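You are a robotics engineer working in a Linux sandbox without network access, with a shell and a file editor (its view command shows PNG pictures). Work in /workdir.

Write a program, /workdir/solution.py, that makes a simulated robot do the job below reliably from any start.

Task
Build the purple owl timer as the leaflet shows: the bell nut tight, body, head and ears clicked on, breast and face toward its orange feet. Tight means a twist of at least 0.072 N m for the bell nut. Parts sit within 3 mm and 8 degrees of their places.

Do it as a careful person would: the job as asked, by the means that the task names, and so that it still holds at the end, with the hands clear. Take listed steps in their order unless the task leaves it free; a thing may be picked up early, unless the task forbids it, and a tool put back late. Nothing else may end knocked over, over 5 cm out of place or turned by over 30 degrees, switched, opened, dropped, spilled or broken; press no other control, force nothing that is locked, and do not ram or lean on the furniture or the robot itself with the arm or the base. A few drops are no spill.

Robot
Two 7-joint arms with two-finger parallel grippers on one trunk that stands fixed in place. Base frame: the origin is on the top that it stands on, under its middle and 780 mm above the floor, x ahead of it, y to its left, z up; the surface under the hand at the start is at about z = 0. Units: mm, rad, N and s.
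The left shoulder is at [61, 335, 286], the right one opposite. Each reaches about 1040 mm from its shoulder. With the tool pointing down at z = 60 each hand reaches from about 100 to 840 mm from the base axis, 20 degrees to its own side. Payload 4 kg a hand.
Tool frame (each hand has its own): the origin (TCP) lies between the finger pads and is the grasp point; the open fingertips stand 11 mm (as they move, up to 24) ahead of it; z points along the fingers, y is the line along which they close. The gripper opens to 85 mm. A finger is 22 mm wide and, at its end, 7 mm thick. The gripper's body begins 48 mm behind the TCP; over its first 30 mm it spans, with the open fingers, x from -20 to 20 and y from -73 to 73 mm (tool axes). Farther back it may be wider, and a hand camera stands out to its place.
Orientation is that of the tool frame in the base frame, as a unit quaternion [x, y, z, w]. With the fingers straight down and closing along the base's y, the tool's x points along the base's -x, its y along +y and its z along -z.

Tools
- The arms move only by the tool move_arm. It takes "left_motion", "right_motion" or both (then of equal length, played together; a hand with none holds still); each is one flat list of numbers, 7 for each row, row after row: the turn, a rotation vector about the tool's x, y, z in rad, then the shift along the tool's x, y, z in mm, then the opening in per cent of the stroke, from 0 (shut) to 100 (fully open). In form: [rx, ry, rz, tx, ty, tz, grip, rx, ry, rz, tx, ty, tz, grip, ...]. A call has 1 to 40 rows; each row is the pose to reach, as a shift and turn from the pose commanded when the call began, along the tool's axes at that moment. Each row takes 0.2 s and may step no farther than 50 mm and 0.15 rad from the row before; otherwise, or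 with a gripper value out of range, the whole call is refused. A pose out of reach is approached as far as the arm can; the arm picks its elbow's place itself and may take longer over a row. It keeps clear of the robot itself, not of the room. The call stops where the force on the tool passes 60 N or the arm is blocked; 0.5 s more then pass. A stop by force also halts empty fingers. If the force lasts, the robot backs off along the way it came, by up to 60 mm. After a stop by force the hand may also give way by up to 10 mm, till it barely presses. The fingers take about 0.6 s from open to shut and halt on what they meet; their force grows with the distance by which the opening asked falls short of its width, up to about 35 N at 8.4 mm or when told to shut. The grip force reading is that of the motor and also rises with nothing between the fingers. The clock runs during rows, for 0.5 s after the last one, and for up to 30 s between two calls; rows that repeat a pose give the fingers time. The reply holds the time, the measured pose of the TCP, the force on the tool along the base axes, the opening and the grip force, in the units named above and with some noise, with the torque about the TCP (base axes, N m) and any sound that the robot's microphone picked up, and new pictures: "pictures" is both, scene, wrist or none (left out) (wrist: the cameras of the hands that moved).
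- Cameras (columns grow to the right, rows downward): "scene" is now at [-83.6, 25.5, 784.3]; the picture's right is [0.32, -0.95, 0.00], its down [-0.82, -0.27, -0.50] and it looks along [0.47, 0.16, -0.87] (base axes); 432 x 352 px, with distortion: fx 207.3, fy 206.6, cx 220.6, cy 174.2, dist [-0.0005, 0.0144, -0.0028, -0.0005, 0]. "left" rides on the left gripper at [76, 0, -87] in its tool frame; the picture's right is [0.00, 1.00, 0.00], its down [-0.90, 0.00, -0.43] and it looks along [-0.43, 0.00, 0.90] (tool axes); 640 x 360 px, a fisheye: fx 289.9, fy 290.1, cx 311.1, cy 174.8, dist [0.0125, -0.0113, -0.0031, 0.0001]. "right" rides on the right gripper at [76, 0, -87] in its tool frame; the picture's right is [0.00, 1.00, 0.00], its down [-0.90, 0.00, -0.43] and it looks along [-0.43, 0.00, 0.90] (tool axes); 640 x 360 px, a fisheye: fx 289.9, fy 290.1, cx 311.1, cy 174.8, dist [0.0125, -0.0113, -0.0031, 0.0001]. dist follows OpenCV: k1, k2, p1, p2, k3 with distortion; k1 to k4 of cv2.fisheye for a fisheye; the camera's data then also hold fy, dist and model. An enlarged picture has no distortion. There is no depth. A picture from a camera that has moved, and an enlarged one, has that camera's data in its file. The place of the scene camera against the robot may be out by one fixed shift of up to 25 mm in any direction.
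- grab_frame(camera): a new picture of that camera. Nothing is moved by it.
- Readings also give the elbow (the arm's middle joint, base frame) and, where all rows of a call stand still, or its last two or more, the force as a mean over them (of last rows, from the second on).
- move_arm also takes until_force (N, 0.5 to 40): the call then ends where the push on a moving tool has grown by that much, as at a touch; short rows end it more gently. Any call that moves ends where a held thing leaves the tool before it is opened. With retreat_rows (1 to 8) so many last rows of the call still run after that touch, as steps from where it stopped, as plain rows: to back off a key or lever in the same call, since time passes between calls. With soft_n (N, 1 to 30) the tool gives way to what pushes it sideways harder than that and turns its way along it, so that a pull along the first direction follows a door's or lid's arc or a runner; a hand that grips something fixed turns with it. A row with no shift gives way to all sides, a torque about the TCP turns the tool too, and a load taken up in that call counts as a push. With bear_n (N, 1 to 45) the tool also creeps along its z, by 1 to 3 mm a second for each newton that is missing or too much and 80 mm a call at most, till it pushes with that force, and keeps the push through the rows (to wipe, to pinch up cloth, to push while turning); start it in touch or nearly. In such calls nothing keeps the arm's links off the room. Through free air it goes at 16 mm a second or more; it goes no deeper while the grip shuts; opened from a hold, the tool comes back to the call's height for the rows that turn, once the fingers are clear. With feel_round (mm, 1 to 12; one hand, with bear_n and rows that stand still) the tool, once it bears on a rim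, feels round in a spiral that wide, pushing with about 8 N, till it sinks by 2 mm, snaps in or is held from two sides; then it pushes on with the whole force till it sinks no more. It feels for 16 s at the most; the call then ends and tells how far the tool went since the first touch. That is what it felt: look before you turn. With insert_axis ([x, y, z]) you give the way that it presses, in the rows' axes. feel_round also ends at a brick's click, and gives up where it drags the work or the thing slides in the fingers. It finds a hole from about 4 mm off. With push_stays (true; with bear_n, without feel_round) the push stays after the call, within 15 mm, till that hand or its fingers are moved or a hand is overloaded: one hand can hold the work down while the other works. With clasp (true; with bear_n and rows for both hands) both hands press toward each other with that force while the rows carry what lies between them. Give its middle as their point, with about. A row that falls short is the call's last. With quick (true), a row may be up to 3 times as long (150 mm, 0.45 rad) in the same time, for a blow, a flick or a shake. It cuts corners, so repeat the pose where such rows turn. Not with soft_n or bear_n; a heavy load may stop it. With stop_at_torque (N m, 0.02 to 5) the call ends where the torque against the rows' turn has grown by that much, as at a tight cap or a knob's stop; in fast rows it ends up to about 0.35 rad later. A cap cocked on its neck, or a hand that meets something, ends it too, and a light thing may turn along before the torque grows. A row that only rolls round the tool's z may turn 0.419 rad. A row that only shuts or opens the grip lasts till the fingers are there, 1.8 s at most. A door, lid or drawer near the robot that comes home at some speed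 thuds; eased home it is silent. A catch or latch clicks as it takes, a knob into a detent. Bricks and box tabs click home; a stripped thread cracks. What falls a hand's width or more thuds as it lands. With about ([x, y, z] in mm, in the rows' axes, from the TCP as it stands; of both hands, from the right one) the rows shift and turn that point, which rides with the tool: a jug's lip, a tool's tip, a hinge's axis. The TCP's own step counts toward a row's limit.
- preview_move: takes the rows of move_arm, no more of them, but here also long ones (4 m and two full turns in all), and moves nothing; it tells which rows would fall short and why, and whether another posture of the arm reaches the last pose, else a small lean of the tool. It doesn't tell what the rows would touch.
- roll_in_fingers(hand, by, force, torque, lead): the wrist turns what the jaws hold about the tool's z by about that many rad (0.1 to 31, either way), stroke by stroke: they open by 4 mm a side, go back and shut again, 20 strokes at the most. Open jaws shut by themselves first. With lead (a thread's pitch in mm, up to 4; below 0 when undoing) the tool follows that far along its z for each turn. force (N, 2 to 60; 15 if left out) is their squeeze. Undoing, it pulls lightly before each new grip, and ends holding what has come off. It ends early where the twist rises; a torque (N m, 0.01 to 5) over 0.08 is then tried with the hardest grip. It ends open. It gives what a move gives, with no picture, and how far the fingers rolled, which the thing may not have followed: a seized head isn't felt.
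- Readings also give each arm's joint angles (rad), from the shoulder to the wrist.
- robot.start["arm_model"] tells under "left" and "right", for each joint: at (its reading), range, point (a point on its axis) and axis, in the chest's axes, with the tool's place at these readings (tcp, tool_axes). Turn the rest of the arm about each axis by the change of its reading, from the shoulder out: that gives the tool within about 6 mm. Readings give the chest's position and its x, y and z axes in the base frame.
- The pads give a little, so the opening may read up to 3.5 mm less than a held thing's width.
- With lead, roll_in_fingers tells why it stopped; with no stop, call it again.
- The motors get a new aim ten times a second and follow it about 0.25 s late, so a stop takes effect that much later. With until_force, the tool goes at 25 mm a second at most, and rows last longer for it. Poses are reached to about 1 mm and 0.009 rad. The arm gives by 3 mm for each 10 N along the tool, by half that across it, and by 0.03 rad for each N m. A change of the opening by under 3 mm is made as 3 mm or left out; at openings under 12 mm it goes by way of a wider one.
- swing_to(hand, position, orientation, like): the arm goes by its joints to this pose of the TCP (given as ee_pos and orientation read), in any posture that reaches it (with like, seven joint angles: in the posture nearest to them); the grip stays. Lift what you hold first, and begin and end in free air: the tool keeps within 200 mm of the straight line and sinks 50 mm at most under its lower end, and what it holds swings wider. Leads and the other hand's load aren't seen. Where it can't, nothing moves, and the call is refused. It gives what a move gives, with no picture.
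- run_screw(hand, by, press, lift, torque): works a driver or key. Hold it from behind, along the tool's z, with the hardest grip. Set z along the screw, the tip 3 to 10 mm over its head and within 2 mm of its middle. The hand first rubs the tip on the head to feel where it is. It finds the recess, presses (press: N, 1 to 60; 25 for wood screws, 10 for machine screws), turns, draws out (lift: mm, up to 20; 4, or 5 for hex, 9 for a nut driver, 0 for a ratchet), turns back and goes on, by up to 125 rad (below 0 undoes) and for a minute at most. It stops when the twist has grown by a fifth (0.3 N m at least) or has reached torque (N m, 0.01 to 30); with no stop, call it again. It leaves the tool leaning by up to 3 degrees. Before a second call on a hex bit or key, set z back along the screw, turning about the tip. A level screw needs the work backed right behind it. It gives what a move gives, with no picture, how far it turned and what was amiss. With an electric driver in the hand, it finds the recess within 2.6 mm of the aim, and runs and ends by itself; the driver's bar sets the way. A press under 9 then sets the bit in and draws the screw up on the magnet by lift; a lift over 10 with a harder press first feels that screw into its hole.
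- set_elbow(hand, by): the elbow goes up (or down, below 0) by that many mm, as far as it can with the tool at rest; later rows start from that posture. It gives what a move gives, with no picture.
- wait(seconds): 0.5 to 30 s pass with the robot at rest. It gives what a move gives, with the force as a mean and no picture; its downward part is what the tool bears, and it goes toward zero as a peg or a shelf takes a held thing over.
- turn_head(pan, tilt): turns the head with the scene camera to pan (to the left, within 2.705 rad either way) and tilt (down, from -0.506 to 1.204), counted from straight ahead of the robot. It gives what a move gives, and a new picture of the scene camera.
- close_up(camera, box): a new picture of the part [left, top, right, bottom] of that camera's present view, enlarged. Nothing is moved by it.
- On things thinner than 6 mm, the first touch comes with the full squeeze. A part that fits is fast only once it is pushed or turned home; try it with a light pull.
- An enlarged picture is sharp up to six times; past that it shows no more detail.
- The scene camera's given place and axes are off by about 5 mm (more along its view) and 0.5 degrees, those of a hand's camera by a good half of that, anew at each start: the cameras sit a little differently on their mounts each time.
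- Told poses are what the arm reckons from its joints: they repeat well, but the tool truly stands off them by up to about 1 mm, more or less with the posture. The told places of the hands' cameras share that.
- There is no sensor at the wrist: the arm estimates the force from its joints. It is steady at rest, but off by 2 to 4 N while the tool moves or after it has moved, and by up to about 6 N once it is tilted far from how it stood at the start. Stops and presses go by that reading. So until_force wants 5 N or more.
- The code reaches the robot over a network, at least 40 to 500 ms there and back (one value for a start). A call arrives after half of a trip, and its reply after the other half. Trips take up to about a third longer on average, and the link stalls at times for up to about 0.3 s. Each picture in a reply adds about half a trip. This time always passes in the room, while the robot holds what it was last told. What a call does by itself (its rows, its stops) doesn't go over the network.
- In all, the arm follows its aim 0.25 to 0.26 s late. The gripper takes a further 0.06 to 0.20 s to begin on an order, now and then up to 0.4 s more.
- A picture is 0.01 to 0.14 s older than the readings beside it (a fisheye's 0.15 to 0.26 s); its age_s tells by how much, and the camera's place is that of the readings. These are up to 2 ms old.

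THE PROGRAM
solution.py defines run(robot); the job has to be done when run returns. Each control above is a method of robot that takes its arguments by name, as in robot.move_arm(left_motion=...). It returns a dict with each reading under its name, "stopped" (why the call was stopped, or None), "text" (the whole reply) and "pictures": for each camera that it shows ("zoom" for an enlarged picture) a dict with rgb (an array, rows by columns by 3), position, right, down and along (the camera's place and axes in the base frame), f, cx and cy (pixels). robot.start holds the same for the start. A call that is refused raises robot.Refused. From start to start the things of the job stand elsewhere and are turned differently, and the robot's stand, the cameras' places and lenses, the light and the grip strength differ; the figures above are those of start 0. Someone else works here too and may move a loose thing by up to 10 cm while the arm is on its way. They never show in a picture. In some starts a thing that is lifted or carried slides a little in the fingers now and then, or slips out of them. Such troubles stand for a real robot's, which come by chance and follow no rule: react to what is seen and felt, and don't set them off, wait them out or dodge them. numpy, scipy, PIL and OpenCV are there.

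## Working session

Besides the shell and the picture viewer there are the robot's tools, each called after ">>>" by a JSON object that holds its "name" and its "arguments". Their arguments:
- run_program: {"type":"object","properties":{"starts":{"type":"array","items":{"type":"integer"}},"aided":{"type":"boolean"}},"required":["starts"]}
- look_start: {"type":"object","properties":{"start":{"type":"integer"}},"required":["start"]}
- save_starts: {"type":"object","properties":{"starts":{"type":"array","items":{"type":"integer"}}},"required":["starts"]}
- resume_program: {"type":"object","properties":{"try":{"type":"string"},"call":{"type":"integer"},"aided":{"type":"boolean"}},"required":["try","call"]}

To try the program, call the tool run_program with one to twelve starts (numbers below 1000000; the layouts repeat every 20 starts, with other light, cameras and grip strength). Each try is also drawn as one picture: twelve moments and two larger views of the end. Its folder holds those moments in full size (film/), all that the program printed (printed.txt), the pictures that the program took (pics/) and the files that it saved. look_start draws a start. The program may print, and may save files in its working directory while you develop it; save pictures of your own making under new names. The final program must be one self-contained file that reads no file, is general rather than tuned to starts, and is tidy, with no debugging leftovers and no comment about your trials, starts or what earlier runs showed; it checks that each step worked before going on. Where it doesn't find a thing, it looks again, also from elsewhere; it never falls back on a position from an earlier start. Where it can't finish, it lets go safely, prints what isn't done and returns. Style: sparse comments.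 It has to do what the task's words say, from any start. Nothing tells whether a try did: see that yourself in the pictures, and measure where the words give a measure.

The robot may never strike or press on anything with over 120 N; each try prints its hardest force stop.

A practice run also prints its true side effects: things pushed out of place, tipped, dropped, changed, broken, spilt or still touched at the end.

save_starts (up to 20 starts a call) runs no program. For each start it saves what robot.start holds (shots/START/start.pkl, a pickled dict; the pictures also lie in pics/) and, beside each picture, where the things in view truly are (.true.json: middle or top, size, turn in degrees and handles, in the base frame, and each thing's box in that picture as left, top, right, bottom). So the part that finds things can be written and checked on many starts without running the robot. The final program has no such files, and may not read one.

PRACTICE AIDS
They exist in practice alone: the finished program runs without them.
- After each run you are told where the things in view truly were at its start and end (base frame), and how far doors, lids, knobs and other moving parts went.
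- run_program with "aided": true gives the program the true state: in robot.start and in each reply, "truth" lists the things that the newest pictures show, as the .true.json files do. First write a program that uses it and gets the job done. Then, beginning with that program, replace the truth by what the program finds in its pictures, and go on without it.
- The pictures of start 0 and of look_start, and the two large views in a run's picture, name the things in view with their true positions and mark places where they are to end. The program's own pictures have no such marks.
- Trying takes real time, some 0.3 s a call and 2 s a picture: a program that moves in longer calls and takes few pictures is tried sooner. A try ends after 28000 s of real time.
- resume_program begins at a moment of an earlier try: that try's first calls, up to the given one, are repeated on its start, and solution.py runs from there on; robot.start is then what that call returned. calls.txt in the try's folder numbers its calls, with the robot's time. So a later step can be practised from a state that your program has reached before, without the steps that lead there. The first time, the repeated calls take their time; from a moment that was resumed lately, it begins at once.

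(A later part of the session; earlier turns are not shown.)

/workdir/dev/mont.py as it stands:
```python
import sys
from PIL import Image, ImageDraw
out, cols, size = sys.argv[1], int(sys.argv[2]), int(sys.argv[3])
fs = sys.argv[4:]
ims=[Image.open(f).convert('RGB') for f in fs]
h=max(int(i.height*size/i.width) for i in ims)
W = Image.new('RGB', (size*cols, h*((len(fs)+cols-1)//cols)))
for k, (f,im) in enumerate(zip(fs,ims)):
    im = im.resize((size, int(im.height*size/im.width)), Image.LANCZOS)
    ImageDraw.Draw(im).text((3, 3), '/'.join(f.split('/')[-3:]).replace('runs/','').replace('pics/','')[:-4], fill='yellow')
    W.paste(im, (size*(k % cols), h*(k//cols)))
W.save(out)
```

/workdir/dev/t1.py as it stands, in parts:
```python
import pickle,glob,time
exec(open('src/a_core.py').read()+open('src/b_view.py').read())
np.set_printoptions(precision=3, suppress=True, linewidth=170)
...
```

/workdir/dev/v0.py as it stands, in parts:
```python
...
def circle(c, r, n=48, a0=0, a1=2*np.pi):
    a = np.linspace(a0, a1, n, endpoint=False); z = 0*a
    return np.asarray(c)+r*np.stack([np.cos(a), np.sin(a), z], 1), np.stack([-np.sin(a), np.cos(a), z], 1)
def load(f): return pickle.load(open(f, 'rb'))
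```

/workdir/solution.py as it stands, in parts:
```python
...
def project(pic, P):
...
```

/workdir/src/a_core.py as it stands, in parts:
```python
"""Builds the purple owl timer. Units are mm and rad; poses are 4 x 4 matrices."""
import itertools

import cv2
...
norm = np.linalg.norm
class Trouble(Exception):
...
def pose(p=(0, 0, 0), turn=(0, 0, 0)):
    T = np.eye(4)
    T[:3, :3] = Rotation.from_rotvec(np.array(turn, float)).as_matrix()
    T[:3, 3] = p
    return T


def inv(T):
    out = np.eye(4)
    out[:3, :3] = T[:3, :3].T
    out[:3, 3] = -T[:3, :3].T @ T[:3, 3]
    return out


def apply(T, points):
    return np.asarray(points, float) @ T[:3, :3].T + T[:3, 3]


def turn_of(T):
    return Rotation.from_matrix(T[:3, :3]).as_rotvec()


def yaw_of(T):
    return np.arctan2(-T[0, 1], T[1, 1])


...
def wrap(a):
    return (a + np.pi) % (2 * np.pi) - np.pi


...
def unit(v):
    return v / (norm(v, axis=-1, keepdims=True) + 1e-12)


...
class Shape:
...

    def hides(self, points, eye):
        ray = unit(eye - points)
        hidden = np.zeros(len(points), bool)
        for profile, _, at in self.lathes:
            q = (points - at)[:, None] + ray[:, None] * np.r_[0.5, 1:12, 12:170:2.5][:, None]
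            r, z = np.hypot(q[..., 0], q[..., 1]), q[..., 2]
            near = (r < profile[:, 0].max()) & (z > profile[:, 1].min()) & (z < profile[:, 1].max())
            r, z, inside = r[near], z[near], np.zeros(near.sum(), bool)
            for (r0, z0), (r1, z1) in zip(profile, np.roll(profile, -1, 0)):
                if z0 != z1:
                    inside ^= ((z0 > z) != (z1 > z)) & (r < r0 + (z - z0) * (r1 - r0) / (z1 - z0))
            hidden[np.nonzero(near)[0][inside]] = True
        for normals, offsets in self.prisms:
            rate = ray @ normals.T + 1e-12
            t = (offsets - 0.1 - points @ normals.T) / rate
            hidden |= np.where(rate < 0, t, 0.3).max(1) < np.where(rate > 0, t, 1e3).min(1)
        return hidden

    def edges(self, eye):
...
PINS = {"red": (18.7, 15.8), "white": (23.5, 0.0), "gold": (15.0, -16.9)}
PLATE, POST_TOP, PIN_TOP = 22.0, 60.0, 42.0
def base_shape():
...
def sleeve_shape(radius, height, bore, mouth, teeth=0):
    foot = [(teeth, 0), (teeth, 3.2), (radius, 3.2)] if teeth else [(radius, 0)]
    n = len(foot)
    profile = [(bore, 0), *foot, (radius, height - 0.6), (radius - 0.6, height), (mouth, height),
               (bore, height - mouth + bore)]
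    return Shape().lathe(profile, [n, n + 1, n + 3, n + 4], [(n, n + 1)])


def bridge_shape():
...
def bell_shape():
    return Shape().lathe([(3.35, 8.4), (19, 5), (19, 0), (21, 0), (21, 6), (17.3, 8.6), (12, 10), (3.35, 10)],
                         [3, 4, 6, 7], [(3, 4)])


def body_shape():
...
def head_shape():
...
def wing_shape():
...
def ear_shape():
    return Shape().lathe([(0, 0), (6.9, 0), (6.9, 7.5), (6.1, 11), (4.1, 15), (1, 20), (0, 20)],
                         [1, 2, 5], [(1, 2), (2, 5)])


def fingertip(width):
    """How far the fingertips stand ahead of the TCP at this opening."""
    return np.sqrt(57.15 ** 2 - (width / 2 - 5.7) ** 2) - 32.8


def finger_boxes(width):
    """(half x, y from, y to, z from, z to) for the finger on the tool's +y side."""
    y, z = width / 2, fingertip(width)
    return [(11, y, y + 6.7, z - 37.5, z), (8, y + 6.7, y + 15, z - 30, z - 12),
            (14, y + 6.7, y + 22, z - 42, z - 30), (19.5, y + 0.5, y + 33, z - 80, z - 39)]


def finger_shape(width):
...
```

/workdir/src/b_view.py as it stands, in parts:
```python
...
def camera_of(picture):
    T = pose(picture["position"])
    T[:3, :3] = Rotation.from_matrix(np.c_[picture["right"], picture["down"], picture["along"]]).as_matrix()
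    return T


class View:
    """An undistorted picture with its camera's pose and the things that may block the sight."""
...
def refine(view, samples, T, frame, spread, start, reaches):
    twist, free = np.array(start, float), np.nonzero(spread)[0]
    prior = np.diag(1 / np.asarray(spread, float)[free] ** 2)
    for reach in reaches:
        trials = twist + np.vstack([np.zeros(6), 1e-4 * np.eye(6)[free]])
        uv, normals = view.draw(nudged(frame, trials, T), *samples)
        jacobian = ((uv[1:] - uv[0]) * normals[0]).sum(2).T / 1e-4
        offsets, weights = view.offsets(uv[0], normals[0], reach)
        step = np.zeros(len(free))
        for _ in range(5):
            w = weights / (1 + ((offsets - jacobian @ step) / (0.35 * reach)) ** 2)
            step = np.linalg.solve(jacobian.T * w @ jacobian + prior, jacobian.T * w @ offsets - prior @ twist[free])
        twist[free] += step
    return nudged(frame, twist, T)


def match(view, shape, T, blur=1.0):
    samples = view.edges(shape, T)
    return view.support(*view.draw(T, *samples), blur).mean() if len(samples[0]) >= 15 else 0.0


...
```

```bash
cd /workdir && python - <<'E'
import re
s=open('src/a_core.py').read()
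s=s.replace('''    def hides(self, points, eye):''','''    @functools.cached_property
    def cloud(self):
        """Points spread over the surface."""
        points = list(self.points)
        for profile, _, at in self.lathes:
            for a, b in itertools.pairwise(profile):
                for r, z in np.linspace(a, b, 2 + int(norm(b - a) / 4)):
                    turns = np.linspace(0, 2 * np.pi, 8 + int(1.5 * r), endpoint=False)
                    points.append(at + np.c_[r * np.cos(turns), r * np.sin(turns), z + 0 * turns])
        return np.concatenate(points)

    def hides(self, points, eye):''')
s=s.replace("import itertools\n","import functools\nimport itertools\n")
open('src/a_core.py','w').write(s)
E
cat > src/c_hand.py <<'E'


# ---------------------------------------------------------------- the hands

DOWN = np.diag([-1.0, 1.0, -1.0, 1.0])
WRIST, NEAREST, FARTHEST = 310.0, 243.0, 735.0


def tool_at(spot):
    """The tool's pose for a spot: x, y, z, yaw, and tilt about the line along which the fingers close."""
    return pose(spot[:3], spot[3] * Z) @ DOWN @ pose(turn=spot[4] * Y)


def above(spot, height):
    return spot + (0, 0, height, 0, 0)


def clearance(tool, width, points):
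    """The least distance, up to 8 mm, from the hand to these points."""
    boxes = np.array(finger_boxes(width) + [(40, 0, 45, -140, -48), (100, 0, 25, -140, -65)])
    q = apply(inv(tool), points)
    q = q[q[:, 2] < 33]
    x, y, z = abs(q[:, :1]), abs(q[:, 1:2]), q[:, 2:]
    gaps = [x - boxes[:, 0], np.maximum(boxes[:, 1] - y, y - boxes[:, 2]), np.maximum(boxes[:, 3] - z, z - boxes[:, 4])]
    return np.sqrt(sum(np.maximum(g, 0) ** 2 for g in gaps).min(initial=64))


class Hand:
    def __init__(self, robot, side):
        self.robot, self.side, self.reply = robot, side, robot.start
        model = robot.start["arm_model"][side]
        self.shoulder = np.array(robot.start["chest position"]) + (*model["point"][0][:2], 0)
        self.roll_sense = np.sign(model["axis"][6][2])
        self.opening = min(self.width, 85)
        self.told = self.mount = self.lens = None
        self.resync()

    def reading(self, name):
        return np.array(self.reply[f"{self.side}_{name}"], float)

    @property
    def tool(self):
        return pose(self.reading("ee_pos"), Rotation.from_quat(self.reading("orientation")).as_rotvec())

    @property
    def width(self):
        return float(self.reading("width"))

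    def easy_yaw(self, point):
        """The yaw that puts the last joint in the middle of its range."""
        return np.arctan2(*(point[:2] - self.shoulder[:2])[::-1]) - np.pi

    def resync(self):
        self.aim = T = self.tool
        near = self.easy_yaw(T[:3, 3]) + self.roll_sense * self.reading("joint angles")[6]
        self.spot = np.r_[T[:3, 3], near + wrap(yaw_of(T) - near), np.arctan2(T[2, 0], -T[2, 2])]

    def strain(self, spot):
        """How near the arm comes to its limits at this spot: 0 at ease, 1 or more out of reach."""
        wrist = apply(tool_at(spot), -WRIST * Z)
        span = norm(wrist - self.shoulder)
        roll = abs(spot[3] - self.easy_yaw(wrist))
        return max(0, (NEAREST + 34 - span) / 30, (span - FARTHEST + 34) / 30, (roll - 1.9) / 0.8)

    def path(self, stops, pace, turn):
        path, last = [], self.spot
        for stop in stops:
            steps = max(norm(stop[:3] - last[:3]) / pace, norm(stop[3:] - last[3:]) / turn, 1)
            path += list(np.linspace(last, stop, int(np.ceil(steps)) + 1)[1:])
            last = stop
        return path

    def motion(self, path):
        rows, turn = [], np.zeros(3)
        for spot in path:
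            step = inv(self.aim) @ tool_at(spot)
            short = turn_of(step)
            turn = min(short, short - 2 * np.pi * unit(short), key=lambda w: norm(w - turn))
            rows += [*turn, *step[:3, 3], self.opening / 0.85]
        return {f"{self.side}_motion": [float(v) for v in rows]}

    def reaches(self, *stops):
        return "short" not in self.robot.preview_move(**self.motion(self.path(stops, 400, 0.8)[:40]))["text"]

    def move(self, *stops, opening=None, pace=45, rest=1, pictures="none", **options):
        """Goes straight from stop to stop. Returns whether it got to the last one."""
        if opening is not None:
            self.opening = min(opening, 85)
        path = self.path(stops or [self.spot], pace, 0.13)
        path += path[-1:] * rest
        while path:
            count = 40 if np.ptp([self.spot[3], *(spot[3] for spot in path)]) < 2.9 else 22
            part, path = path[:count], path[count:]
            self.reply = self.robot.move_arm(**self.motion(part), pictures=pictures, **options)
            if self.reply["stopped"]:
                trail = np.linspace([self.spot, *part[:-1]], part, 20).reshape(-1, 5)
                part = [trail[np.argmin(norm(trail[:, :3] - self.reading("ee_pos"), axis=1))]]
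            self.spot, self.aim = part[-1], tool_at(part[-1])
            error = inv(self.aim) @ self.tool
            astray = norm(error[:3, 3]) > 1.5 or norm(turn_of(error)) > 0.015
            if astray:
                self.resync()
            if self.reply["stopped"] or norm(error[:3, 3]) > 4:
                return False
        return True

    def go(self, *stops, **options):
        """A move through free air."""
        if not self.move(*stops, **options) and (self.reply["stopped"] or not self.move(stops[-1], **options)):
            raise Trouble(f"the {self.side} arm fell short of {stops[-1][:3].round()}")

    def shut(self):
        self.move(opening=0, rest=2)
        return self.width

    def calibrate(self):
        """Finds how the camera really sits on the hand, from where it shows the fingers."""
        self.move(opening=51, rest=2, pictures="wrist")
        self.lens = self.reply["pictures"][self.side]
        self.told = self.mount = inv(self.tool) @ camera_of(self.lens)
        view, fingers = self.look(apply(self.tool, 10 * Z), 50), finger_shape(self.width)
        view.blockers, fingers.prisms = [], []
        seen, score = fit(view, fingers, view.tool, (8, 8, 0, 0, 0, 0), (4, 4, 4, 0.006, 0.006, 0.006),
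                          frame=view.camera, step=0.7, tries=4)
        self.mount = inv(seen) @ view.camera
        return score

    def look(self, point, radius):
        """An enlarged view of the ball around point."""
        q = apply(inv(self.tool @ self.mount), point)
        half = np.clip(self.lens["f"] * radius / norm(q), 54, 175)
        middle = (self.lens["cx"], self.lens["cy"]) + self.lens["f"] * np.arctan2(norm(q[:2]), q[2]) * unit(q[:2])
        middle = np.clip(middle, half, np.array(self.lens["rgb"].shape[1::-1]) - half)
        box = [int(v) for v in (*(middle - half), *(middle + half))]
        picture = self.robot.close_up(camera=self.side, box=box)["pictures"]["zoom"]
        tool = camera_of(picture) @ inv(self.told)
        return View(picture, tool @ self.mount, tool, self.width)
E
cat > src/d_parts.py <<'E'


# ---------------------------------------------------------------- the parts

class Part:
    """width: across the grip; hold: how high the fingertips go; grips: the yaws it can be taken at, if it has a front."""

    def __init__(self, name, shape, parent=None, seat=(0, 0, 0), width=0.0, hold=0.0, grips=None, drops=(0,), push=0):
        self.name, self.shape, self.parent, self.seat = name, shape, parent, pose(seat)
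        self.width, self.hold, self.grips, self.drops, self.push = width, hold, grips, drops, push
        self.radius, self.height = norm(shape.cloud[:, :2], axis=1).max(), shape.cloud[:, 2].max()
        self.pose, self.fitted = None, parent is None

    @property
    def place(self):
        return self.parent.pose @ self.seat

    def spot(self, T, yaw, tilt):
        """Where the tool holds the part when that stands at T."""
        spot = np.r_[apply(T, (self.hold + 4 + 9 * np.sin(abs(tilt))) * Z), yaw, tilt]
        spot[:3] -= (fingertip(self.width) - 4) * tool_at(spot)[:3, 2]
        return spot


ANY_YAW = np.radians(np.arange(0, 360, 6))


def across(*degrees):
    return np.radians([half + d for half in (0, 180) for d in degrees])


def leaflet():
    """The base, then the other parts in the order in which they go on."""
    base = Part("base", base_shape(), grips=across(0))
    body = Part("body", body_shape(), base, (0, 0, 16), 54, 52, ANY_YAW, push=32)
    head = Part("head", head_shape(), body, (0, 0, 54), 56, 12, across(0), push=32)
    gears = [Part(f"{colour} gear", sleeve_shape(6, 13, 2.2, 3.15, teeth), base, (*PINS[colour], PLATE), 12, 4.5,
                  drops=(0, 5, 10)) for colour, teeth in (("white", 8.5), ("red", 7.5), ("gold", 9.5))]
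    return [
        base, *gears,
        Part("spring barrel", sleeve_shape(11, 13, 3.4, 4.3, 12.5), base, (0, 0, PLATE), 22, 6, drops=(0, 5, 9)),
        Part("bridge", bridge_shape(), base, (0, 0, 35), 17, 4.5, across(-10, -5, 0, 5, 10)),
        Part("bell", bell_shape(), base, (0, 0, 38.6), 42, 1.3),
        Part("bell nut", sleeve_shape(8.8, 11, 3.2, 4.1), base, (0, 0, 48.6), 17.6, 2),
        body,
        *[Part("wing", wing_shape(), body, (0, y, 15), 6, 34, across(0), push=15) for y in (44.6, -44.6)],
        head,
        *[Part("ear", ear_shape(), head, (0, y, 38), 13.8, 1.5, push=25) for y in (13.5, -13.5)]]
E
cat > src/f_job.py <<'E'


# ---------------------------------------------------------------- the job

TILTS = np.radians([0, 6, 12, 18, 24])
PARKS = {"left": (300, 640, 330), "right": (330, -300, 350)}


class Job:
    def __init__(self, robot):
        self.robot = robot
        self.hands = [Hand(robot, side) for side in ("left", "right")]
        self.parts = leaflet()
        self.base, self.hand = self.parts[0], None

    @property
    def board(self):
        return self.base.pose[2, 3]

    def obstacles(self, but=None):
        return np.concatenate([apply(p.pose, p.shape.cloud) for p in self.parts if p is not but and p.pose is not None])

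    def use(self, hand):
        """Parks the other arm and makes this one the working hand."""
        if hand is self.hand:
            return
        for other in self.hands:
            if other is not hand:
                park = np.r_[PARKS[other.side], other.easy_yaw(np.array(PARKS[other.side])), 0]
                other.go(above(other.spot, max(0, 260 - other.spot[2])), park, rest=0)
        self.hand = hand

    def route(self, start, end, held=None):
        """The stops of a way that passes over everything between two spots."""
        points = self.obstacles(held)
        line = end[:2] - start[:2]
        along = np.clip((points[:, :2] - start[:2]) @ line / (line @ line + 1e-9), 0, 1)
        aside = norm(points[:, :2] - start[:2] - along[:, None] * line, axis=1)
        tilt = max(abs(start[4]), abs(end[4]))
        under = 36 + 12 * tilt + (held.hold if held else 0)
        height = max(points[aside < 70, 2].max(initial=self.board + (20 if held else 60)) + under,
                     points[aside < 130, 2].max(initial=0) - 50 + 110 * tilt)
        return [above(spot, max(0, height - spot[2])) for spot in (start, end)] + [end]

    def travel(self, end, held=None, **options):
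        self.hand.go(*self.route(self.hand.spot, end, held), **options)

    def view(self, part, T, margin=10):
        view = self.hand.look(apply(T, part.height / 2 * Z), np.hypot(part.radius, part.height / 2) + margin)
        view.blockers += [(p.shape, p.pose) for p in self.parts
                          if p is not part and p.pose is not None and norm(p.pose[:2, 3] - T[:2, 3]) < 110]
        return view

    def look_from_above(self, spot, part):
        """A spot over part from which the camera looks nearly straight down at it."""
        out = np.r_[part.pose[:2, 3], part.pose[2, 3] + part.height + 45, spot[3:]]
        return out

    def measure(self, part, view, shift=6, rise=0.0):
        turn = 0.12 * (part.grips is not None)
        return fit(view, part.shape, part.pose, (shift, shift, 0, 0, 0, turn), (9, 9, rise, 0, 0, 3 * turn),
                   step=1 if part.radius > 27 else 0.5)

    def options(self, part, T, tilt, opening, drops):
        """For each yaw at which part can be held at T: the cost, the yaw and the height at which to let go."""
        points = self.obstacles(part)
        points = points[(norm(points[:, :2] - T[:2, 3], axis=1) < 125) & (points[:, 2] > T[2, 3] + part.hold - 8)]
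        out = []
        for yaw in yaw_of(T) + (ANY_YAW if part.grips is None else part.grips):
            gaps = [clearance(tool_at(above(part.spot(T, yaw, tilt), drop)), opening, points) for drop in drops]
            cost, drop = min((8 / (gap + 0.01) + 0.3 * drop, drop) for gap, drop in zip(gaps, drops))
            out.append((cost, yaw, drop))
        return out

    def plan(self, part, target, tilts=TILTS, drops=(0,)):
        """The best hand with its spots for taking part and for letting it go at target, or None."""
        plans = []
        for tilt in tilts:
            if plans and min(p[0] for p in plans) < 12 * tilt + 2:
                break
            ends = ((part.pose, self.options(part, part.pose, tilt, part.width + 12, (0,))),
                    (target, self.options(part, target, tilt, part.width + 5, drops)))
            for hand in self.hands:
                picks, puts = [], []
                for found, (T, options) in zip((picks, puts), ends):
                    easy = hand.easy_yaw(T[:3, 3])
                    for cost, yaw, drop in options:
                        spot = above(part.spot(T, easy + wrap(yaw - easy), tilt), drop)
                        strain = max(hand.strain(spot), hand.strain(above(spot, 60)))
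                        found.append((cost + 4 * strain if strain < 1 else np.inf, spot, drop))
                pairs = zip(picks, puts) if part.grips is not None else itertools.product(picks, puts)
                for (a, pick, _), (b, put, drop) in pairs:
                    if a + b < 16:
                        turn = abs(put[3] - pick[3])
                        extra = 0.2 * abs(pick[3] - hand.spot[3]) + 0.3 * turn + (turn > 0.06) + (hand is not self.hand)
                        plans.append((a + b + 12 * tilt + extra, hand, pick, put, drop))
        plans.sort(key=lambda p: p[0])
        for _ in range(10):
            if not plans:
                break
            cost, hand, pick, put, drop = plans[0]
            self.use(hand)
            if hand.reaches(*self.route(hand.spot, pick), *self.route(pick, put, part)):
                print(part.name, "plan", round(cost, 1), hand.side, pick.round(2), put.round(2), drop)
                return pick, put, drop
            plans = [p for p in plans if p[1] is not hand or abs(p[2][3:] - pick[3:]) @ (1, 3) > 0.3]
        return None

    def pick(self, part, spot):
        """Takes part and returns its pose in the tool's frame."""
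        hand = self.hand
        self.travel(above(spot, part.height - part.hold + 22), opening=part.width + 14)
        if hand.mount is None:
            print("calibration", hand.calibrate())
            hand.move(opening=part.width + 14, rest=2)
        seen, score = self.measure(part, self.view(part, part.pose))
        print(part.name, "seen", seen[:3, 3].round(1), round(np.degrees(yaw_of(seen)), 1), round(score, 2))
        if score < 0.33:
            raise Trouble(f"the {part.name} is not where it was")
        yaw = spot[3] + wrap(yaw_of(seen) - yaw_of(part.pose))
        part.pose = seen
        spot = part.spot(seen, yaw, spot[4])
        if not hand.move(above(spot, part.height - part.hold + 6), spot, pace=5, until_force=9):
            raise Trouble(f"the hand met something on its way down to the {part.name}")
        width = hand.shut()
        if not -4 < width - part.width < 2:
            raise Trouble(f"the fingers missed the {part.name}")
        grasp = inv(hand.tool) @ part.pose
        grasp[1, 3] = 0
        return grasp

    def in_hand(self, part, grasp):
        view = self.view(part, self.hand.tool @ grasp, 6)
        pinch = view.tool @ pose((fingertip(part.width) - 4) * Z)
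        turn = 0.1 * (part.grips is not None and part.width > 10)
        seen, score = fit(view, part.shape, view.tool @ grasp, (4, 0, 4, 0, 0.15, 0), (3, 0.4, 3, 0, 0.1, turn),
                          frame=pinch, step=1 if part.radius > 27 else 0.6)
        change = inv(pinch) @ seen @ inv(view.tool @ grasp) @ pinch
        print(part.name, "in hand", change[:3, 3].round(2), np.degrees(turn_of(change)).round(1), round(score, 2))
        return inv(view.tool) @ seen

    def over(self, part, spot):
        """A spot from which the camera sees part past what the hand holds."""
        ahead = np.array([np.cos(spot[3]), np.sin(spot[3]), 0, 0, 0])
        return spot + ahead * (45 - 100 * spot[4])

    def fit_part(self, part):
        plan = self.plan(part, part.place, TILTS[:1] if "nut" in part.name else TILTS, part.drops)
        if plan is None:
            raise Trouble(f"no arm reaches the {part.name}")
        pick, put, drop = plan
        hand, parent = self.hand, part.parent
        grasp = self.pick(part, pick)
        points = self.obstacles(part)
        under = points[norm(points[:, :2] - part.place[:2, 3], axis=1) < part.radius + 3]
        entry = under[:, 2].max() - part.place[2, 3]
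        lookout = self.over(parent, above(put, entry - drop + 25))
        self.travel(lookout, part)
        part.pose = hand.tool @ grasp
        seen, score = self.measure(parent, self.view(parent, parent.pose), 3, 1.0)
        print(parent.name, "target", seen[:3, 3].round(1), round(np.degrees(yaw_of(seen)), 1), round(score, 2))
        if score > 0.33:
            parent.pose = seen
        yaw = put[3]
        if part.grips is not None:
            yaw += wrap(yaw_of(part.place @ inv(grasp)) - yaw)

        def seated(grasp):
            spot = np.r_[0, 0, 0, yaw, put[4]]
            spot[:3] = part.place[:3, 3] - apply(tool_at(spot), grasp[:3, 3])
            return spot

        self.travel(above(seated(grasp), entry + 6), part)
        self.in_hand(part, grasp)
        spot = seated(grasp)
        hand.move(above(spot, drop - 1.5), pace=2.5, until_force=7)
        print(part.name, "down to", (hand.tool[:3, 3] - spot[:3]).round(2), hand.reading("ft_force"))
        if part.push:
            hand.move(above(spot, -12), pace=1.5, until_force=part.push)
            print(part.name, "pushed to", (hand.tool[:3, 3] - spot[:3]).round(2), hand.reading("ft_force"))
            self.in_hand(part, grasp)
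            hand.move(above(hand.spot, 1))
        if "nut" in part.name:
            self.screw(part)
        hand.move(opening=max(part.width + 5, 13), rest=2)
        hand.move(above(hand.spot, part.height - part.hold + 4), pace=8, rest=0)
        part.pose = part.place
        self.travel(lookout, opening=60)
        view = self.view(part, part.pose)
        seen, score = fit(view, part.shape, part.pose, (0, 0, 12, 0, 0, 0), (0.5, 0.5, 9, 0.01, 0.01, 0.05 * (part.grips is not None)))
        print(part.name, "sits", (inv(part.place) @ seen)[:3, 3].round(2), np.degrees(turn_of(inv(part.place) @ seen)).round(1), round(score, 2))
        part.pose, part.fitted = seen, True

    def screw(self, part):
        hand = self.hand
        for _ in range(4):
            hand.reply = self.robot.roll_in_fingers(hand=hand.side, by=20, lead=1.0, torque=0.1, force=25)
            print(hand.reply["text"].split("\n")[:3], hand.reading("ee_pos"), hand.reading("ft_force"), hand.reading("wrist_torque"))
            hand.resync()
            if hand.reply["stopped"]:
                break

    def build(self):
        self.survey()
        for part in self.parts:
            if not part.fitted:
                self.fit_part(part)


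def run(robot):
    Job(robot).build()
E
cat > dev/debug.py <<'E'


# ---- development only
import pickle, time, sys
np.set_printoptions(precision=2, suppress=True, linewidth=200)
_fit, _n = fit, [0]


def fit(view, shape, T, *a, **k):
    t0 = time.process_time()
    found, score = _fit(view, shape, T, *a, **k)
    img = np.ascontiguousarray(view.rgb[:, :, ::-1])
    for P, c in ((T, (0, 0, 255)), (found, (0, 255, 0))):
        pts = view.edges(shape, P)[0]
        for u, v in view.project(apply(P, pts)):
            cv2.circle(img, (int(round(u * 4)), int(round(v * 4))), 4, c, -1, cv2.LINE_AA, 2)
    _n[0] += 1
    who = sys._getframe(1).f_code.co_name
    cv2.putText(img, f"{who} {score:.2f} {time.process_time() - t0:.1f}s", (5, 630), 0, 0.8, (255, 255, 255), 2)
    cv2.imwrite(f"fit{_n[0]:03d}.jpg", img)
    return found, score


class Spy:
    def __init__(self, robot):
        self.r, self.start, self.Refused, self.n = robot, robot.start, robot.Refused, 0

    def __getattr__(self, name):
        def call(**k):
            self.n += 1
            r = getattr(self.r, name)(**k)
            if name == "close_up":
                pickle.dump({a: b for a, b in r["pictures"]["zoom"].items() if a != "rgb"}, open(f"cam{self.n:03d}.pkl", "wb"))
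            elif name == "preview_move":
                if "short" in r["text"]:
                    print("   ", self.n, r["text"][:300])
            else:
                side = "left" if "left_motion" in k or k.get("hand") == "left" else "right"
                extra = {a: b for a, b in r.items() if not a.startswith(("left", "right", "chest", "head")) and a not in ("pictures", "truth", "text", "t") and b}
                print("   ", self.n, name, f"t={r.get('t')}", side[0], r.get(side + "_ee_pos"), "F", r.get(side + "_ft_force"), "w", r.get(side + "_width"), extra or "")
            return r
        return call


NAMES = {"base": ("timer base", 6), "spring barrel": ("spring barrel", 0), "bridge": ("gear bridge", -10.5), "bell": ("timer bell", 0),
         "body": ("owl body", 0), "head": ("owl head", 4), "wing": ("owl wing", 0), "ear": ("ear tuft", 0)}


def true_survey(self):
    things = list(self.robot.start.get("truth") or self.robot.r.grab_frame(camera="scene")["truth"])
    things = sorted(things, key=lambda t: -t["centre"][1])
    for p in self.parts:
        name, dx = NAMES.get(p.name, (p.name, 0))
        t = next((t for t in things if t["name"] == name), None)
        if t is None:
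            print("no truth for", name)
            continue
        things.remove(t)
        yaw = np.radians(t["yaw"] + 90)
        p.pose = pose((*t["centre"][:2], t["foot_top_z"][0]), yaw * Z) @ pose(dx * X)


if TRUTH:
    Job.survey = true_survey


def run(robot):
    job = Job(Spy(robot))
    try:
        job.build()
    except Trouble as e:
        print("TROUBLE", e)
E
cat > dev/build.sh <<'E'
#!/bin/bash
# usage: build.sh final | truth | debug
cd /workdir
cat src/[a-z]_*.py > solution.py
if [ "$1" != final ]; then
  [ "$1" = truth ] && echo -e "\nTRUTH = True" >> solution.py || echo -e "\nTRUTH = False" >> solution.py
  cat dev/debug.py >> solution.py
  [ -n "$2" ] && cat "$2" >> solution.py
fi
python -c "import solution"
E
chmod +x dev/build.sh && dev/build.sh truth && cat > dev/t2.py <<'E'
import pickle,json,time,sys
sys.path.insert(0,'/workdir')
from solution import *
class R:
    Refused=Exception
    def __init__(s,n):
        s.start=pickle.load(open(f'shots/{n}/start.pkl','rb')); s.start['truth']=json.load(open(f'shots/{n}/pics/000_scene.true.json'))['things']
    def preview_move(s,**k): return {'text':'ok'}
for n in (0,1,19,14):
    j=Job(R(n)); j.survey()
    def use(h): j.hand=h
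    j.use=use
    for p in j.parts[1:]:
        t=time.time()
        pl=j.plan(p,p.place,TILTS[:1] if 'nut' in p.name else TILTS,p.drops)
        if pl: j.hand.spot=above(pl[1],80)
        print('    ',p.name,round(time.time()-t,1), pl is not None)
        p.pose=p.place
E
python dev/t2.py
```

```text
white gear plan 9.8 right [195.   277.    64.85  -0.73   0.  ] [368.5   62.    91.85  -0.73   0.  ] 5
     white gear 0.7 True
red gear plan 7.1 right [195.   332.    64.85  -1.47   0.  ] [363.7   77.8   96.85  -1.47   0.  ] 10
     red gear 0.5 True
gold gear plan 8.0 right [195.22 219.88  65.68  -1.47   0.1 ] [360.22  42.98  97.68  -1.47   0.1 ] 10
     gold gear 0.4 True
spring barrel plan 7.3 right [205.    12.    66.1   -0.84   0.  ] [345.    62.    97.1   -0.84   0.  ] 9
     spring barrel 0.5 True
bridge plan 3.7 right [204.5  -73.    64.78  -3.23   0.  ] [345.    62.    99.78  -3.23   0.  ] 0
     bridge 0.0 True
bell plan 2.9 right [275.   247.    59.56  -3.25   0.  ] [345.    62.    98.16  -3.25   0.  ] 0
     bell 0.1 True
bell nut plan 5.4 right [275.   327.    62.27  -3.25   0.  ] [345.    62.   110.87  -3.25   0.  ] 0
     bell nut 0.1 True
body plan 3.4 right [373.53 296.15 109.08  -2.62   0.1 ] [343.53  61.15 125.08  -2.62   0.1 ] 0
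     body 0.1 True
wing plan 9.6 right [385.   -33.    94.29  -3.14   0.  ] [345.   106.6  125.29  -3.14   0.  ] 0
     wing 0.0 True
wing plan 9.5 right [385.   -93.    94.29  -3.14   0.  ] [345.    17.4  125.29  -3.14   0.  ] 0
     wing 0.0 True
head plan 3.9 right [380.   176.    67.82  -3.14   0.  ] [345.    62.   137.82  -3.14   0.  ] 0
     head 0.0 True
ear plan 5.9 right [305.   -43.    61.84  -3.14   0.  ] [345.    75.5  169.84  -3.14   0.  ] 0
     ear 0.5 True
ear plan 6.1 right [305.   -95.    61.84  -3.98   0.  ] [345.    48.5  169.84  -3.98   0.  ] 0
     ear 0.2 True
white gear plan 12.6 right [194.78 374.88  65.68  -1.68   0.1 ] [370.08 160.58  92.68  -0.73   0.1 ] 5
     white gear 0.4 True
red gear plan 12.5 right [191.3  426.91  66.63  -2.2    0.31] [362.39 183.95  88.63  -4.5    0.31] 0
     red gear 0.4 True
gold gear plan 8.6 right [195.22 319.88  65.68  -1.47   0.1 ] [360.22 142.98  97.68  -1.47   0.1 ] 10
     gold gear 0.4 True
spring barrel plan 7.3 right [205.   112.    66.1   -0.84   0.  ] [345.   162.    97.1   -0.84   0.  ] 9
     spring barrel 0.5 True
bridge plan 3.7 right [205.5   27.    64.78  -3.23   0.  ] [345.   162.    99.78  -3.23   0.  ] 0
     bridge 0.0 True
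bell plan 5.0 right [273.35 346.05  60.4   -2.62   0.1 ] [343.1  162.2   99.    -3.25   0.1 ] 0
     bell 0.2 True
bell nut plan 9.4 left [275.   427.    62.27  -1.78   0.  ] [345.   162.   110.87  -1.78   0.  ] 0
     bell nut 0.1 True
body plan 2.0 left [375.   397.   108.23  -1.78   0.  ] [345.   162.   124.23  -1.78   0.  ] 0
     body 0.0 True
wing plan 9.7 left [385.    67.    94.29  -3.14   0.  ] [345.   206.6  125.29  -3.14   0.  ] 0
     wing 0.0 True
wing plan 9.5 left [385.     7.    94.29  -3.14   0.  ] [345.   117.4  125.29  -3.14   0.  ] 0
     wing 0.0 True
head plan 3.9 left [380.   276.    67.82  -3.14   0.  ] [345.   162.   137.82  -3.14   0.  ] 0
     head 0.0 True
ear plan 5.9 left [305.    57.    61.84  -3.14   0.  ] [345.   175.5  169.84  -3.14   0.  ] 0
     ear 0.4 True
ear plan 6.1 left [305.     5.    61.84  -3.98   0.  ] [345.   148.5  169.84  -3.98   0.  ] 0
     ear 0.2 True
white gear plan 9.8 right [195.   327.    64.85  -0.73   0.  ] [368.5  112.    91.85  -0.73   0.  ] 5
     white gear 0.4 True
red gear plan 10.8 right [195.   379.87  65.68  -1.57   0.1 ] [363.7  125.67  97.68  -1.57   0.1 ] 10
     red gear 0.4 True
gold gear plan 8.0 right [195.22 269.88  65.68  -1.47   0.1 ] [360.22  92.98  97.68  -1.47   0.1 ] 10
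     gold gear 0.4 True
spring barrel plan 7.3 right [205.    62.    66.1   -0.84   0.  ] [345.   112.    97.1   -0.84   0.  ] 9
     spring barrel 0.5 True
bridge plan 3.7 right [205.5  -23.    64.78  -3.23   0.  ] [345.   112.    99.78  -3.23   0.  ] 0
     bridge 0.0 True
bell plan 2.9 right [275.   297.    59.56  -3.25   0.  ] [345.   112.    98.16  -3.25   0.  ] 0
     bell 0.1 True
     bell nut 0.0 False
body plan 3.4 left [375.   347.   108.23  -1.99   0.  ] [345.   112.   124.23  -1.99   0.  ] 0
     body 0.1 True
wing plan 9.7 left [385.    17.    94.29  -3.14   0.  ] [345.   156.6  125.29  -3.14   0.  ] 0
     wing 0.0 True
wing plan 9.5 left [385.   -43.    94.29  -3.14   0.  ] [345.    67.4  125.29  -3.14   0.  ] 0
     wing 0.0 True
head plan 3.9 left [380.   226.    67.82  -3.14   0.  ] [345.   112.   137.82  -3.14   0.  ] 0
     head 0.0 True
ear plan 5.9 left [305.     7.    61.84  -3.14   0.  ] [345.   125.5  169.84  -3.14   0.  ] 0
     ear 0.5 True
ear plan 6.1 left [305.   -45.    61.84  -3.98   0.  ] [345.    98.5  169.84  -3.98   0.  ] 0
     ear 0.2 True
white gear plan 13.9 right [249.67 372.79  66.63  -0.73   0.31] [423.17 157.79  93.63  -0.73   0.31] 5
     white gear 0.4 True
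red gear plan 11.2 left [243.69 438.15  66.63  -4.5    0.31] [412.39 183.95  88.63  -4.5    0.31] 0
     red gear 0.4 True
gold gear plan 9.1 right [245.22 319.88  65.68  -1.47   0.1 ] [410.22 142.98  97.68  -1.47   0.1 ] 10
     gold gear 0.4 True
spring barrel plan 7.3 right [255.   112.    66.1   -0.84   0.  ] [395.   162.    97.1   -0.84   0.  ] 9
     spring barrel 0.6 True
bridge plan 3.7 right [255.5   26.    64.78  -3.23   0.  ] [395.   162.    99.78  -3.23   0.  ] 0
     bridge 0.0 True
bell plan 4.2 left [325.   347.    59.56  -3.25   0.  ] [395.   162.    98.16  -3.25   0.  ] 0
     bell 0.2 True
bell nut plan 4.6 left [325.   427.    62.27  -3.25   0.  ] [395.   162.   110.87  -3.25   0.  ] 0
     bell nut 0.1 True
body plan 2.0 left [425.   397.   108.23  -3.25   0.  ] [395.   162.   124.23  -3.25   0.  ] 0
     body 0.1 True
wing plan 9.5 left [435.    67.    94.29  -3.14   0.  ] [395.   206.6  125.29  -3.14   0.  ] 0
     wing 0.0 True
wing plan 9.5 left [435.     7.    94.29  -3.14   0.  ] [395.   117.4  125.29  -3.14   0.  ] 0
     wing 0.0 True
head plan 3.9 left [430.   276.    67.82  -3.14   0.  ] [395.   162.   137.82  -3.14   0.  ] 0
     head 0.0 True
ear plan 5.9 left [355.    57.    61.84  -3.14   0.  ] [395.   175.5  169.84  -3.14   0.  ] 0
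     ear 0.5 True
ear plan 6.1 left [355.     5.    61.84  -3.98   0.  ] [395.   148.5  169.84  -3.98   0.  ] 0
     ear 0.3 True
```

>>> {"name": "run_program", "arguments": {"starts": [0], "aided": true}}

```text
start 0: the program ran to its end; ended at 20 s after 13 calls; force stops 0; side effects: none; picture: runs/009_start0/film.png
truly, at the start (base frame, mm): gold gear middle [195.0, 222.0, 43.0], turned -90.0 degrees; white gear middle [195.0, 277.0, 43.0], turned -90.0 degrees; red gear middle [195.0, 332.0, 43.0], turned -90.0 degrees; spring barrel middle [205.0, 12.0, 43.0], turned -90.0 degrees; gear bridge middle [215.0, -73.0, 42.0], turned -90.0 degrees; timer bell middle [275.0, 247.0, 41.0], turned -90.0 degrees; owl wing middle [385.0, -93.0, 59.0], turned -90.0 degrees; owl wing middle [385.0, -33.0, 59.0], turned -90.0 degrees; bell nut middle [275.0, 327.0, 42.0], turned -90.0 degrees; owl body middle [375.0, 297.0, 66.0], turned -90.0 degrees; owl head middle [376.0, 176.0, 58.0], turned -90.0 degrees; ear tuft middle [305.0, -43.0, 46.0], turned -90.0 degrees; ear tuft middle [305.0, -95.0, 46.0], turned -90.0 degrees; salt spout flap middle [471.0, -221.0, 137.0], turned to -0.0 degrees (shut 0.0, open 55.0); timer base middle [339.0, 62.0, 66.0], turned -90.0 degrees; salt canister middle [486.0, -218.0, 68.0], turned -43.0 degrees
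truly, at the end (base frame, mm): gold gear middle [195.0, 222.0, 43.0], turned -90.0 degrees; white gear middle [321.0, 125.0, 43.0], turned -83.0 degrees; red gear middle [195.0, 332.0, 43.0], turned -90.0 degrees; spring barrel middle [205.0, 12.0, 43.0], turned -90.0 degrees; gear bridge middle [215.0, -73.0, 42.0], turned -90.0 degrees; timer bell middle [275.0, 247.0, 41.0], turned -90.0 degrees; owl wing middle [385.0, -93.0, 59.0], turned -90.0 degrees; owl wing middle [385.0, -33.0, 59.0], turned -90.0 degrees; bell nut middle [275.0, 327.0, 42.0], turned -90.0 degrees; owl body middle [375.0, 297.0, 66.0], turned -90.0 degrees; owl head middle [376.0, 176.0, 58.0], turned -90.0 degrees; ear tuft middle [305.0, -43.0, 46.0], turned -90.0 degrees; ear tuft middle [305.0, -95.0, 46.0], turned -90.0 degrees; timer base middle [339.0, 62.0, 66.0], turned -90.0 degrees; maple block middle [295.0, 122.0, 23.0], turned -90.0 degrees; owl leaflet middle [557.0, 119.0, 133.0], turned -87.0 degrees
truly, parts that move: salt spout flap turns from 0 (shut) to 55 (open) degrees: -0 at the start, -0 to -0 on the way, -0 at the end
    1 move_arm t=5.2 l [299.9, 640.0, 329.6] F [0.1, -1.5, -0.2] w 85.1 
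    2 right hand would fall short: row 3, 4, 5 (row 3: the arm would meet the other arm; short by 6.0 mm and 0.017 rad; another posture of the arm reaches the last pose)
    3 right hand would fall short: row 3, 4, 5 (row 3: the arm would meet the other arm; short by 19.0 mm and 0.017 rad; another posture of the arm reaches the last pose)
    4 right hand would fall short: row 3, 4, 5 (row 3: the arm would meet the other arm; short by 14.0 mm and 0.0 rad; another posture of the arm reaches the last pose)
white gear plan 11.0 right [195.   277.    64.85  -1.05   0.  ] [368.5   62.    91.85  -0.73   0.  ] 5
    6 move_arm t=9.0 r [194.6, 276.9, 95.0] F [1.8, 1.7, 2.2] w 26.5 
    7 move_arm t=10.6 r [194.8, 276.9, 95.0] F [1.6, 1.6, 2.4] w 51.7 
calibration 0.799976669218893
    9 move_arm t=12.7 r [194.8, 276.9, 95.1] F [1.7, 1.7, 2.4] w 26.5 
white gear seen [195.4 276.8  36. ] -0.0 0.58
    11 move_arm t=15.3 r [195.1, 276.2, 64.7] F [1.9, -0.8, 3.9] w 26.5 
    12 move_arm t=16.9 r [195.1, 276.3, 64.9] F [2.0, -0.8, 4.1] w 11.5 
    13 move_arm t=19.4 r [369.3, 70.1, 137.3] F [1.8, 1.3, 3.1] w 0.0 {'stopped': 'stopped in row 9 (right hand): the held thing left the tool; the commanded pose is now the measured one', 'stopped in row 9 (right hand)': 'the held thing left the tool; the commanded pose is now the measured one'}
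TROUBLE the right arm fell short of [402.  32. 132.]
```

```bash
cd /workdir && cat runs/009_start0/calls.txt | cut -c1-250; python dev/mont.py /tmp/m.png 2 640 runs/009_start0/fit*.jpg
```

```text
1 5.2 s move_arm
2 5.3 s preview_move
3 5.4 s preview_move
4 5.6 s preview_move
5 5.7 s preview_move
6 9.0 s move_arm
7 10.6 s move_arm
8 10.8 s close_up
9 12.7 s move_arm
10 12.8 s close_up
11 15.3 s move_arm
12 16.9 s move_arm
13 19.4 s move_arm
```

View /workdir/runs/009_start0/film.png

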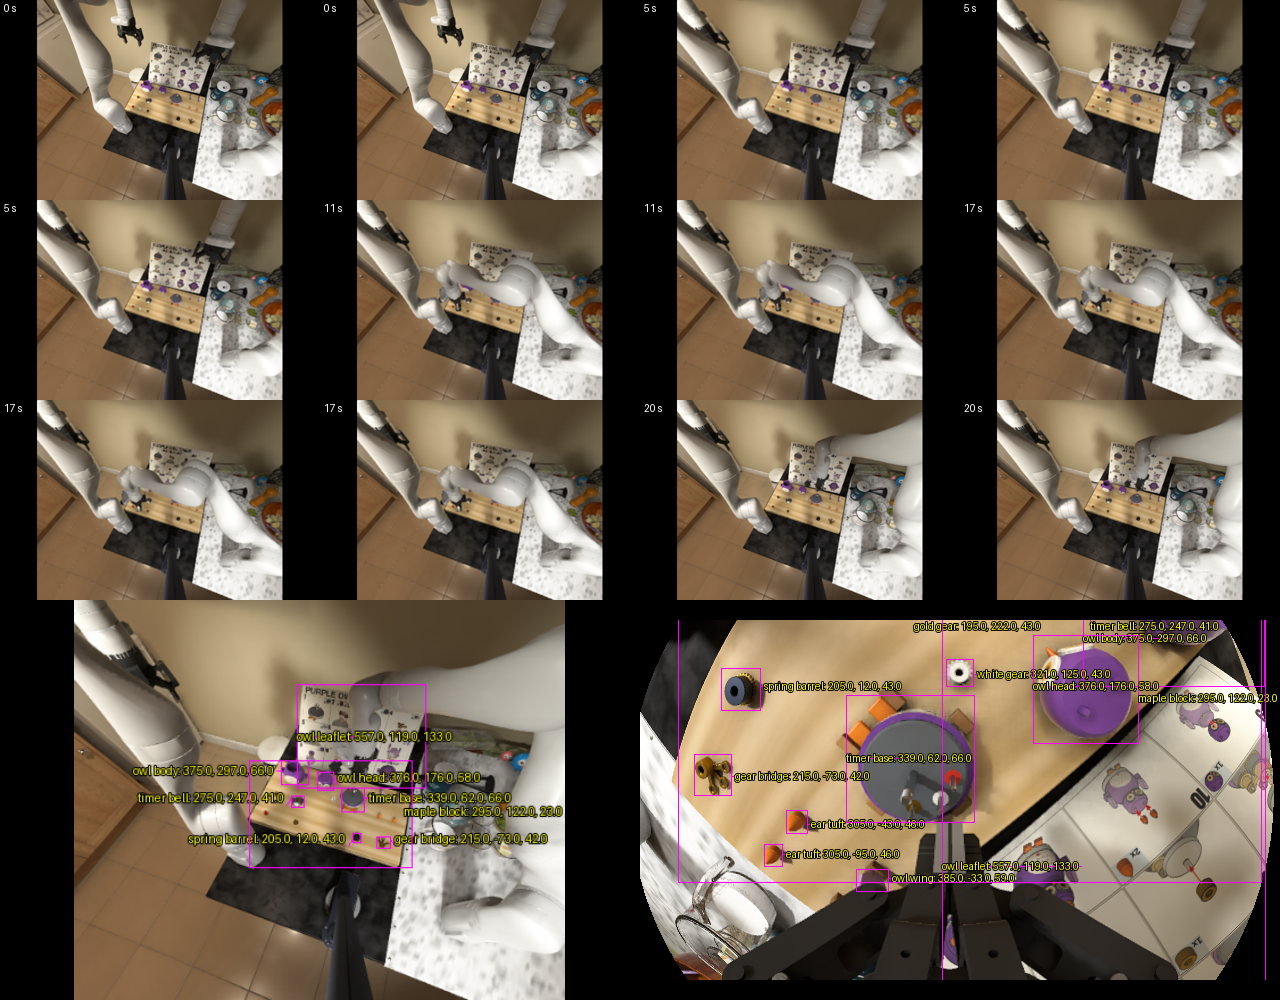

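View /tmp/m.png

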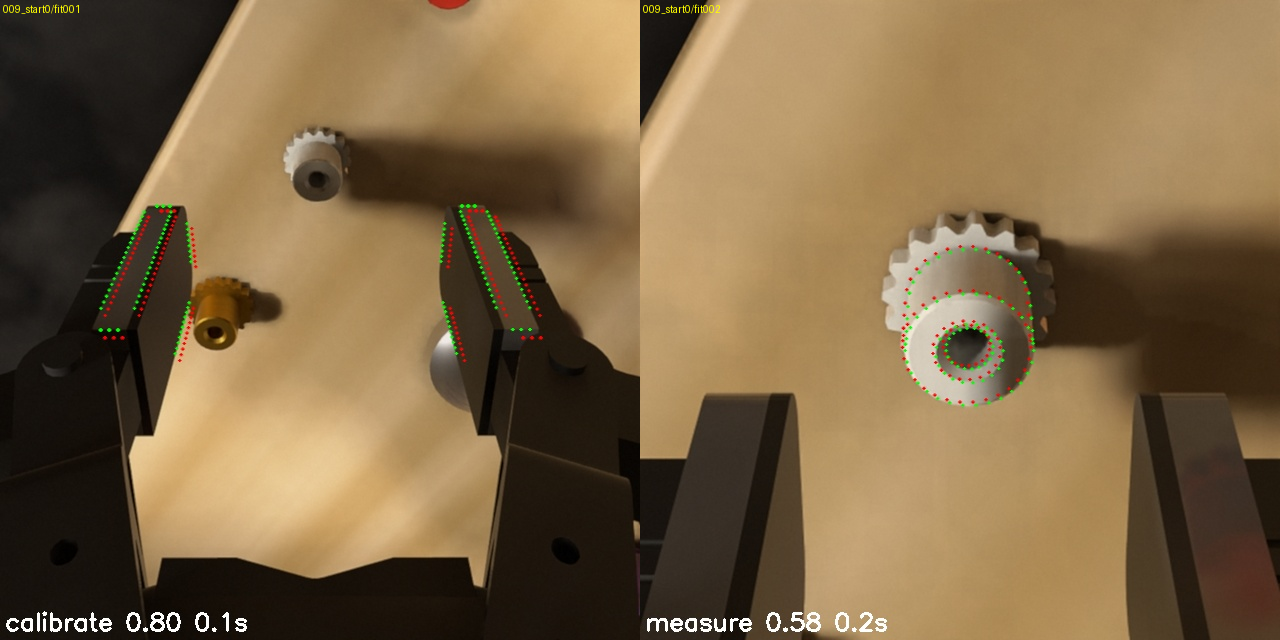

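```bash
cd /workdir && python - <<'E'
s=open('src/f_job.py').read()
a=s.index('    def route('); b=s.index('    def travel(')
s=s[:a]+'''    def route(self, start, end, held=None):
        """The stops of a way that passes over everything between two spots."""
        points = self.obstacles(held)
        way = np.linspace(start, end, 2 + int(norm(end[:2] - start[:2]) / 40))
        tilt = max(abs(start[4]), abs(end[4]))
        under = 36 + 12 * tilt + (held.hold if held else 0)
        wide = max(held.radius + 12, held.width / 2 + 32) if held else 75
        needs = []
        for a, b in itertools.pairwise(way[:, :2]):
            along = np.clip((points[:, :2] - a) @ (b - a) / (norm(b - a) ** 2 + 1e-9), 0, 1)
            aside = norm(points[:, :2] - a - along[:, None] * (b - a), axis=1)
            needs.append(max(points[aside < wide, 2].max(initial=self.board + (4 if held else 60)) + under,
                             points[aside < 130, 2].max(initial=0) - 50 + 110 * tilt))
        needs = np.maximum([max(start[2], needs[0]), *needs], [*needs, max(end[2], needs[-1])])
        way[:, 2] = np.minimum(np.maximum.accumulate(needs), np.maximum.accumulate(needs[::-1])[::-1])
        return [way[0], *way, way[-1], end]

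'''+s[b:]
s=s.replace('''            if not part.fitted:
                self.fit_part(part)
''','''            for _ in range(5):
                if part.fitted:
                    break
                try:
                    self.fit_part(part)
                except Trouble as trouble:
                    print("trouble:", trouble)
                    self.recover(part)
            else:
                raise Trouble("gave up")
''')
a=s.index('    def look_from_above'); b=s.index('    def measure(')
s=s[:a]+s[b:]
open('src/f_job.py','w').write(s)
s=open('dev/debug.py').read()
s=s.replace('''if TRUTH:
    Job.survey = true_survey
''','''def true_recover(self, part):
    hand = self.hand
    hand.move(opening=max(30, hand.width + 6), rest=2)
    hand.move(above(hand.spot, max(0, 230 - hand.spot[2])), opening=85)
    hand.move(pictures="both")
    name, dx = NAMES.get(part.name, (part.name, 0))
    things = [t for t in hand.reply["truth"] if t["name"] == name]
    others = [p for p in self.parts if p.name == part.name and p is not part]
    if others and things:
        things = [max(things, key=lambda t: norm(others[0].pose[:2, 3] - t["centre"][:2]))]
    print("TRUE", things)
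    if not things or things[0]["tilt"] > 10:
        raise Trouble("lost or tipped")
    t = things[0]
    part.pose = pose((*t["centre"][:2], t["foot_top_z"][0]), np.radians(t["yaw"] + 90) * Z) @ pose(dx * X)


if TRUTH:
    Job.survey = true_survey
    Job.recover = true_recover
''')
s=s.replace('if a not in','if a not in').replace('"chest", "head"))','"chest", "head", "stopped in"))')
open('dev/debug.py','w').write(s)
E
dev/build.sh truth
```

```text
(no output)
```

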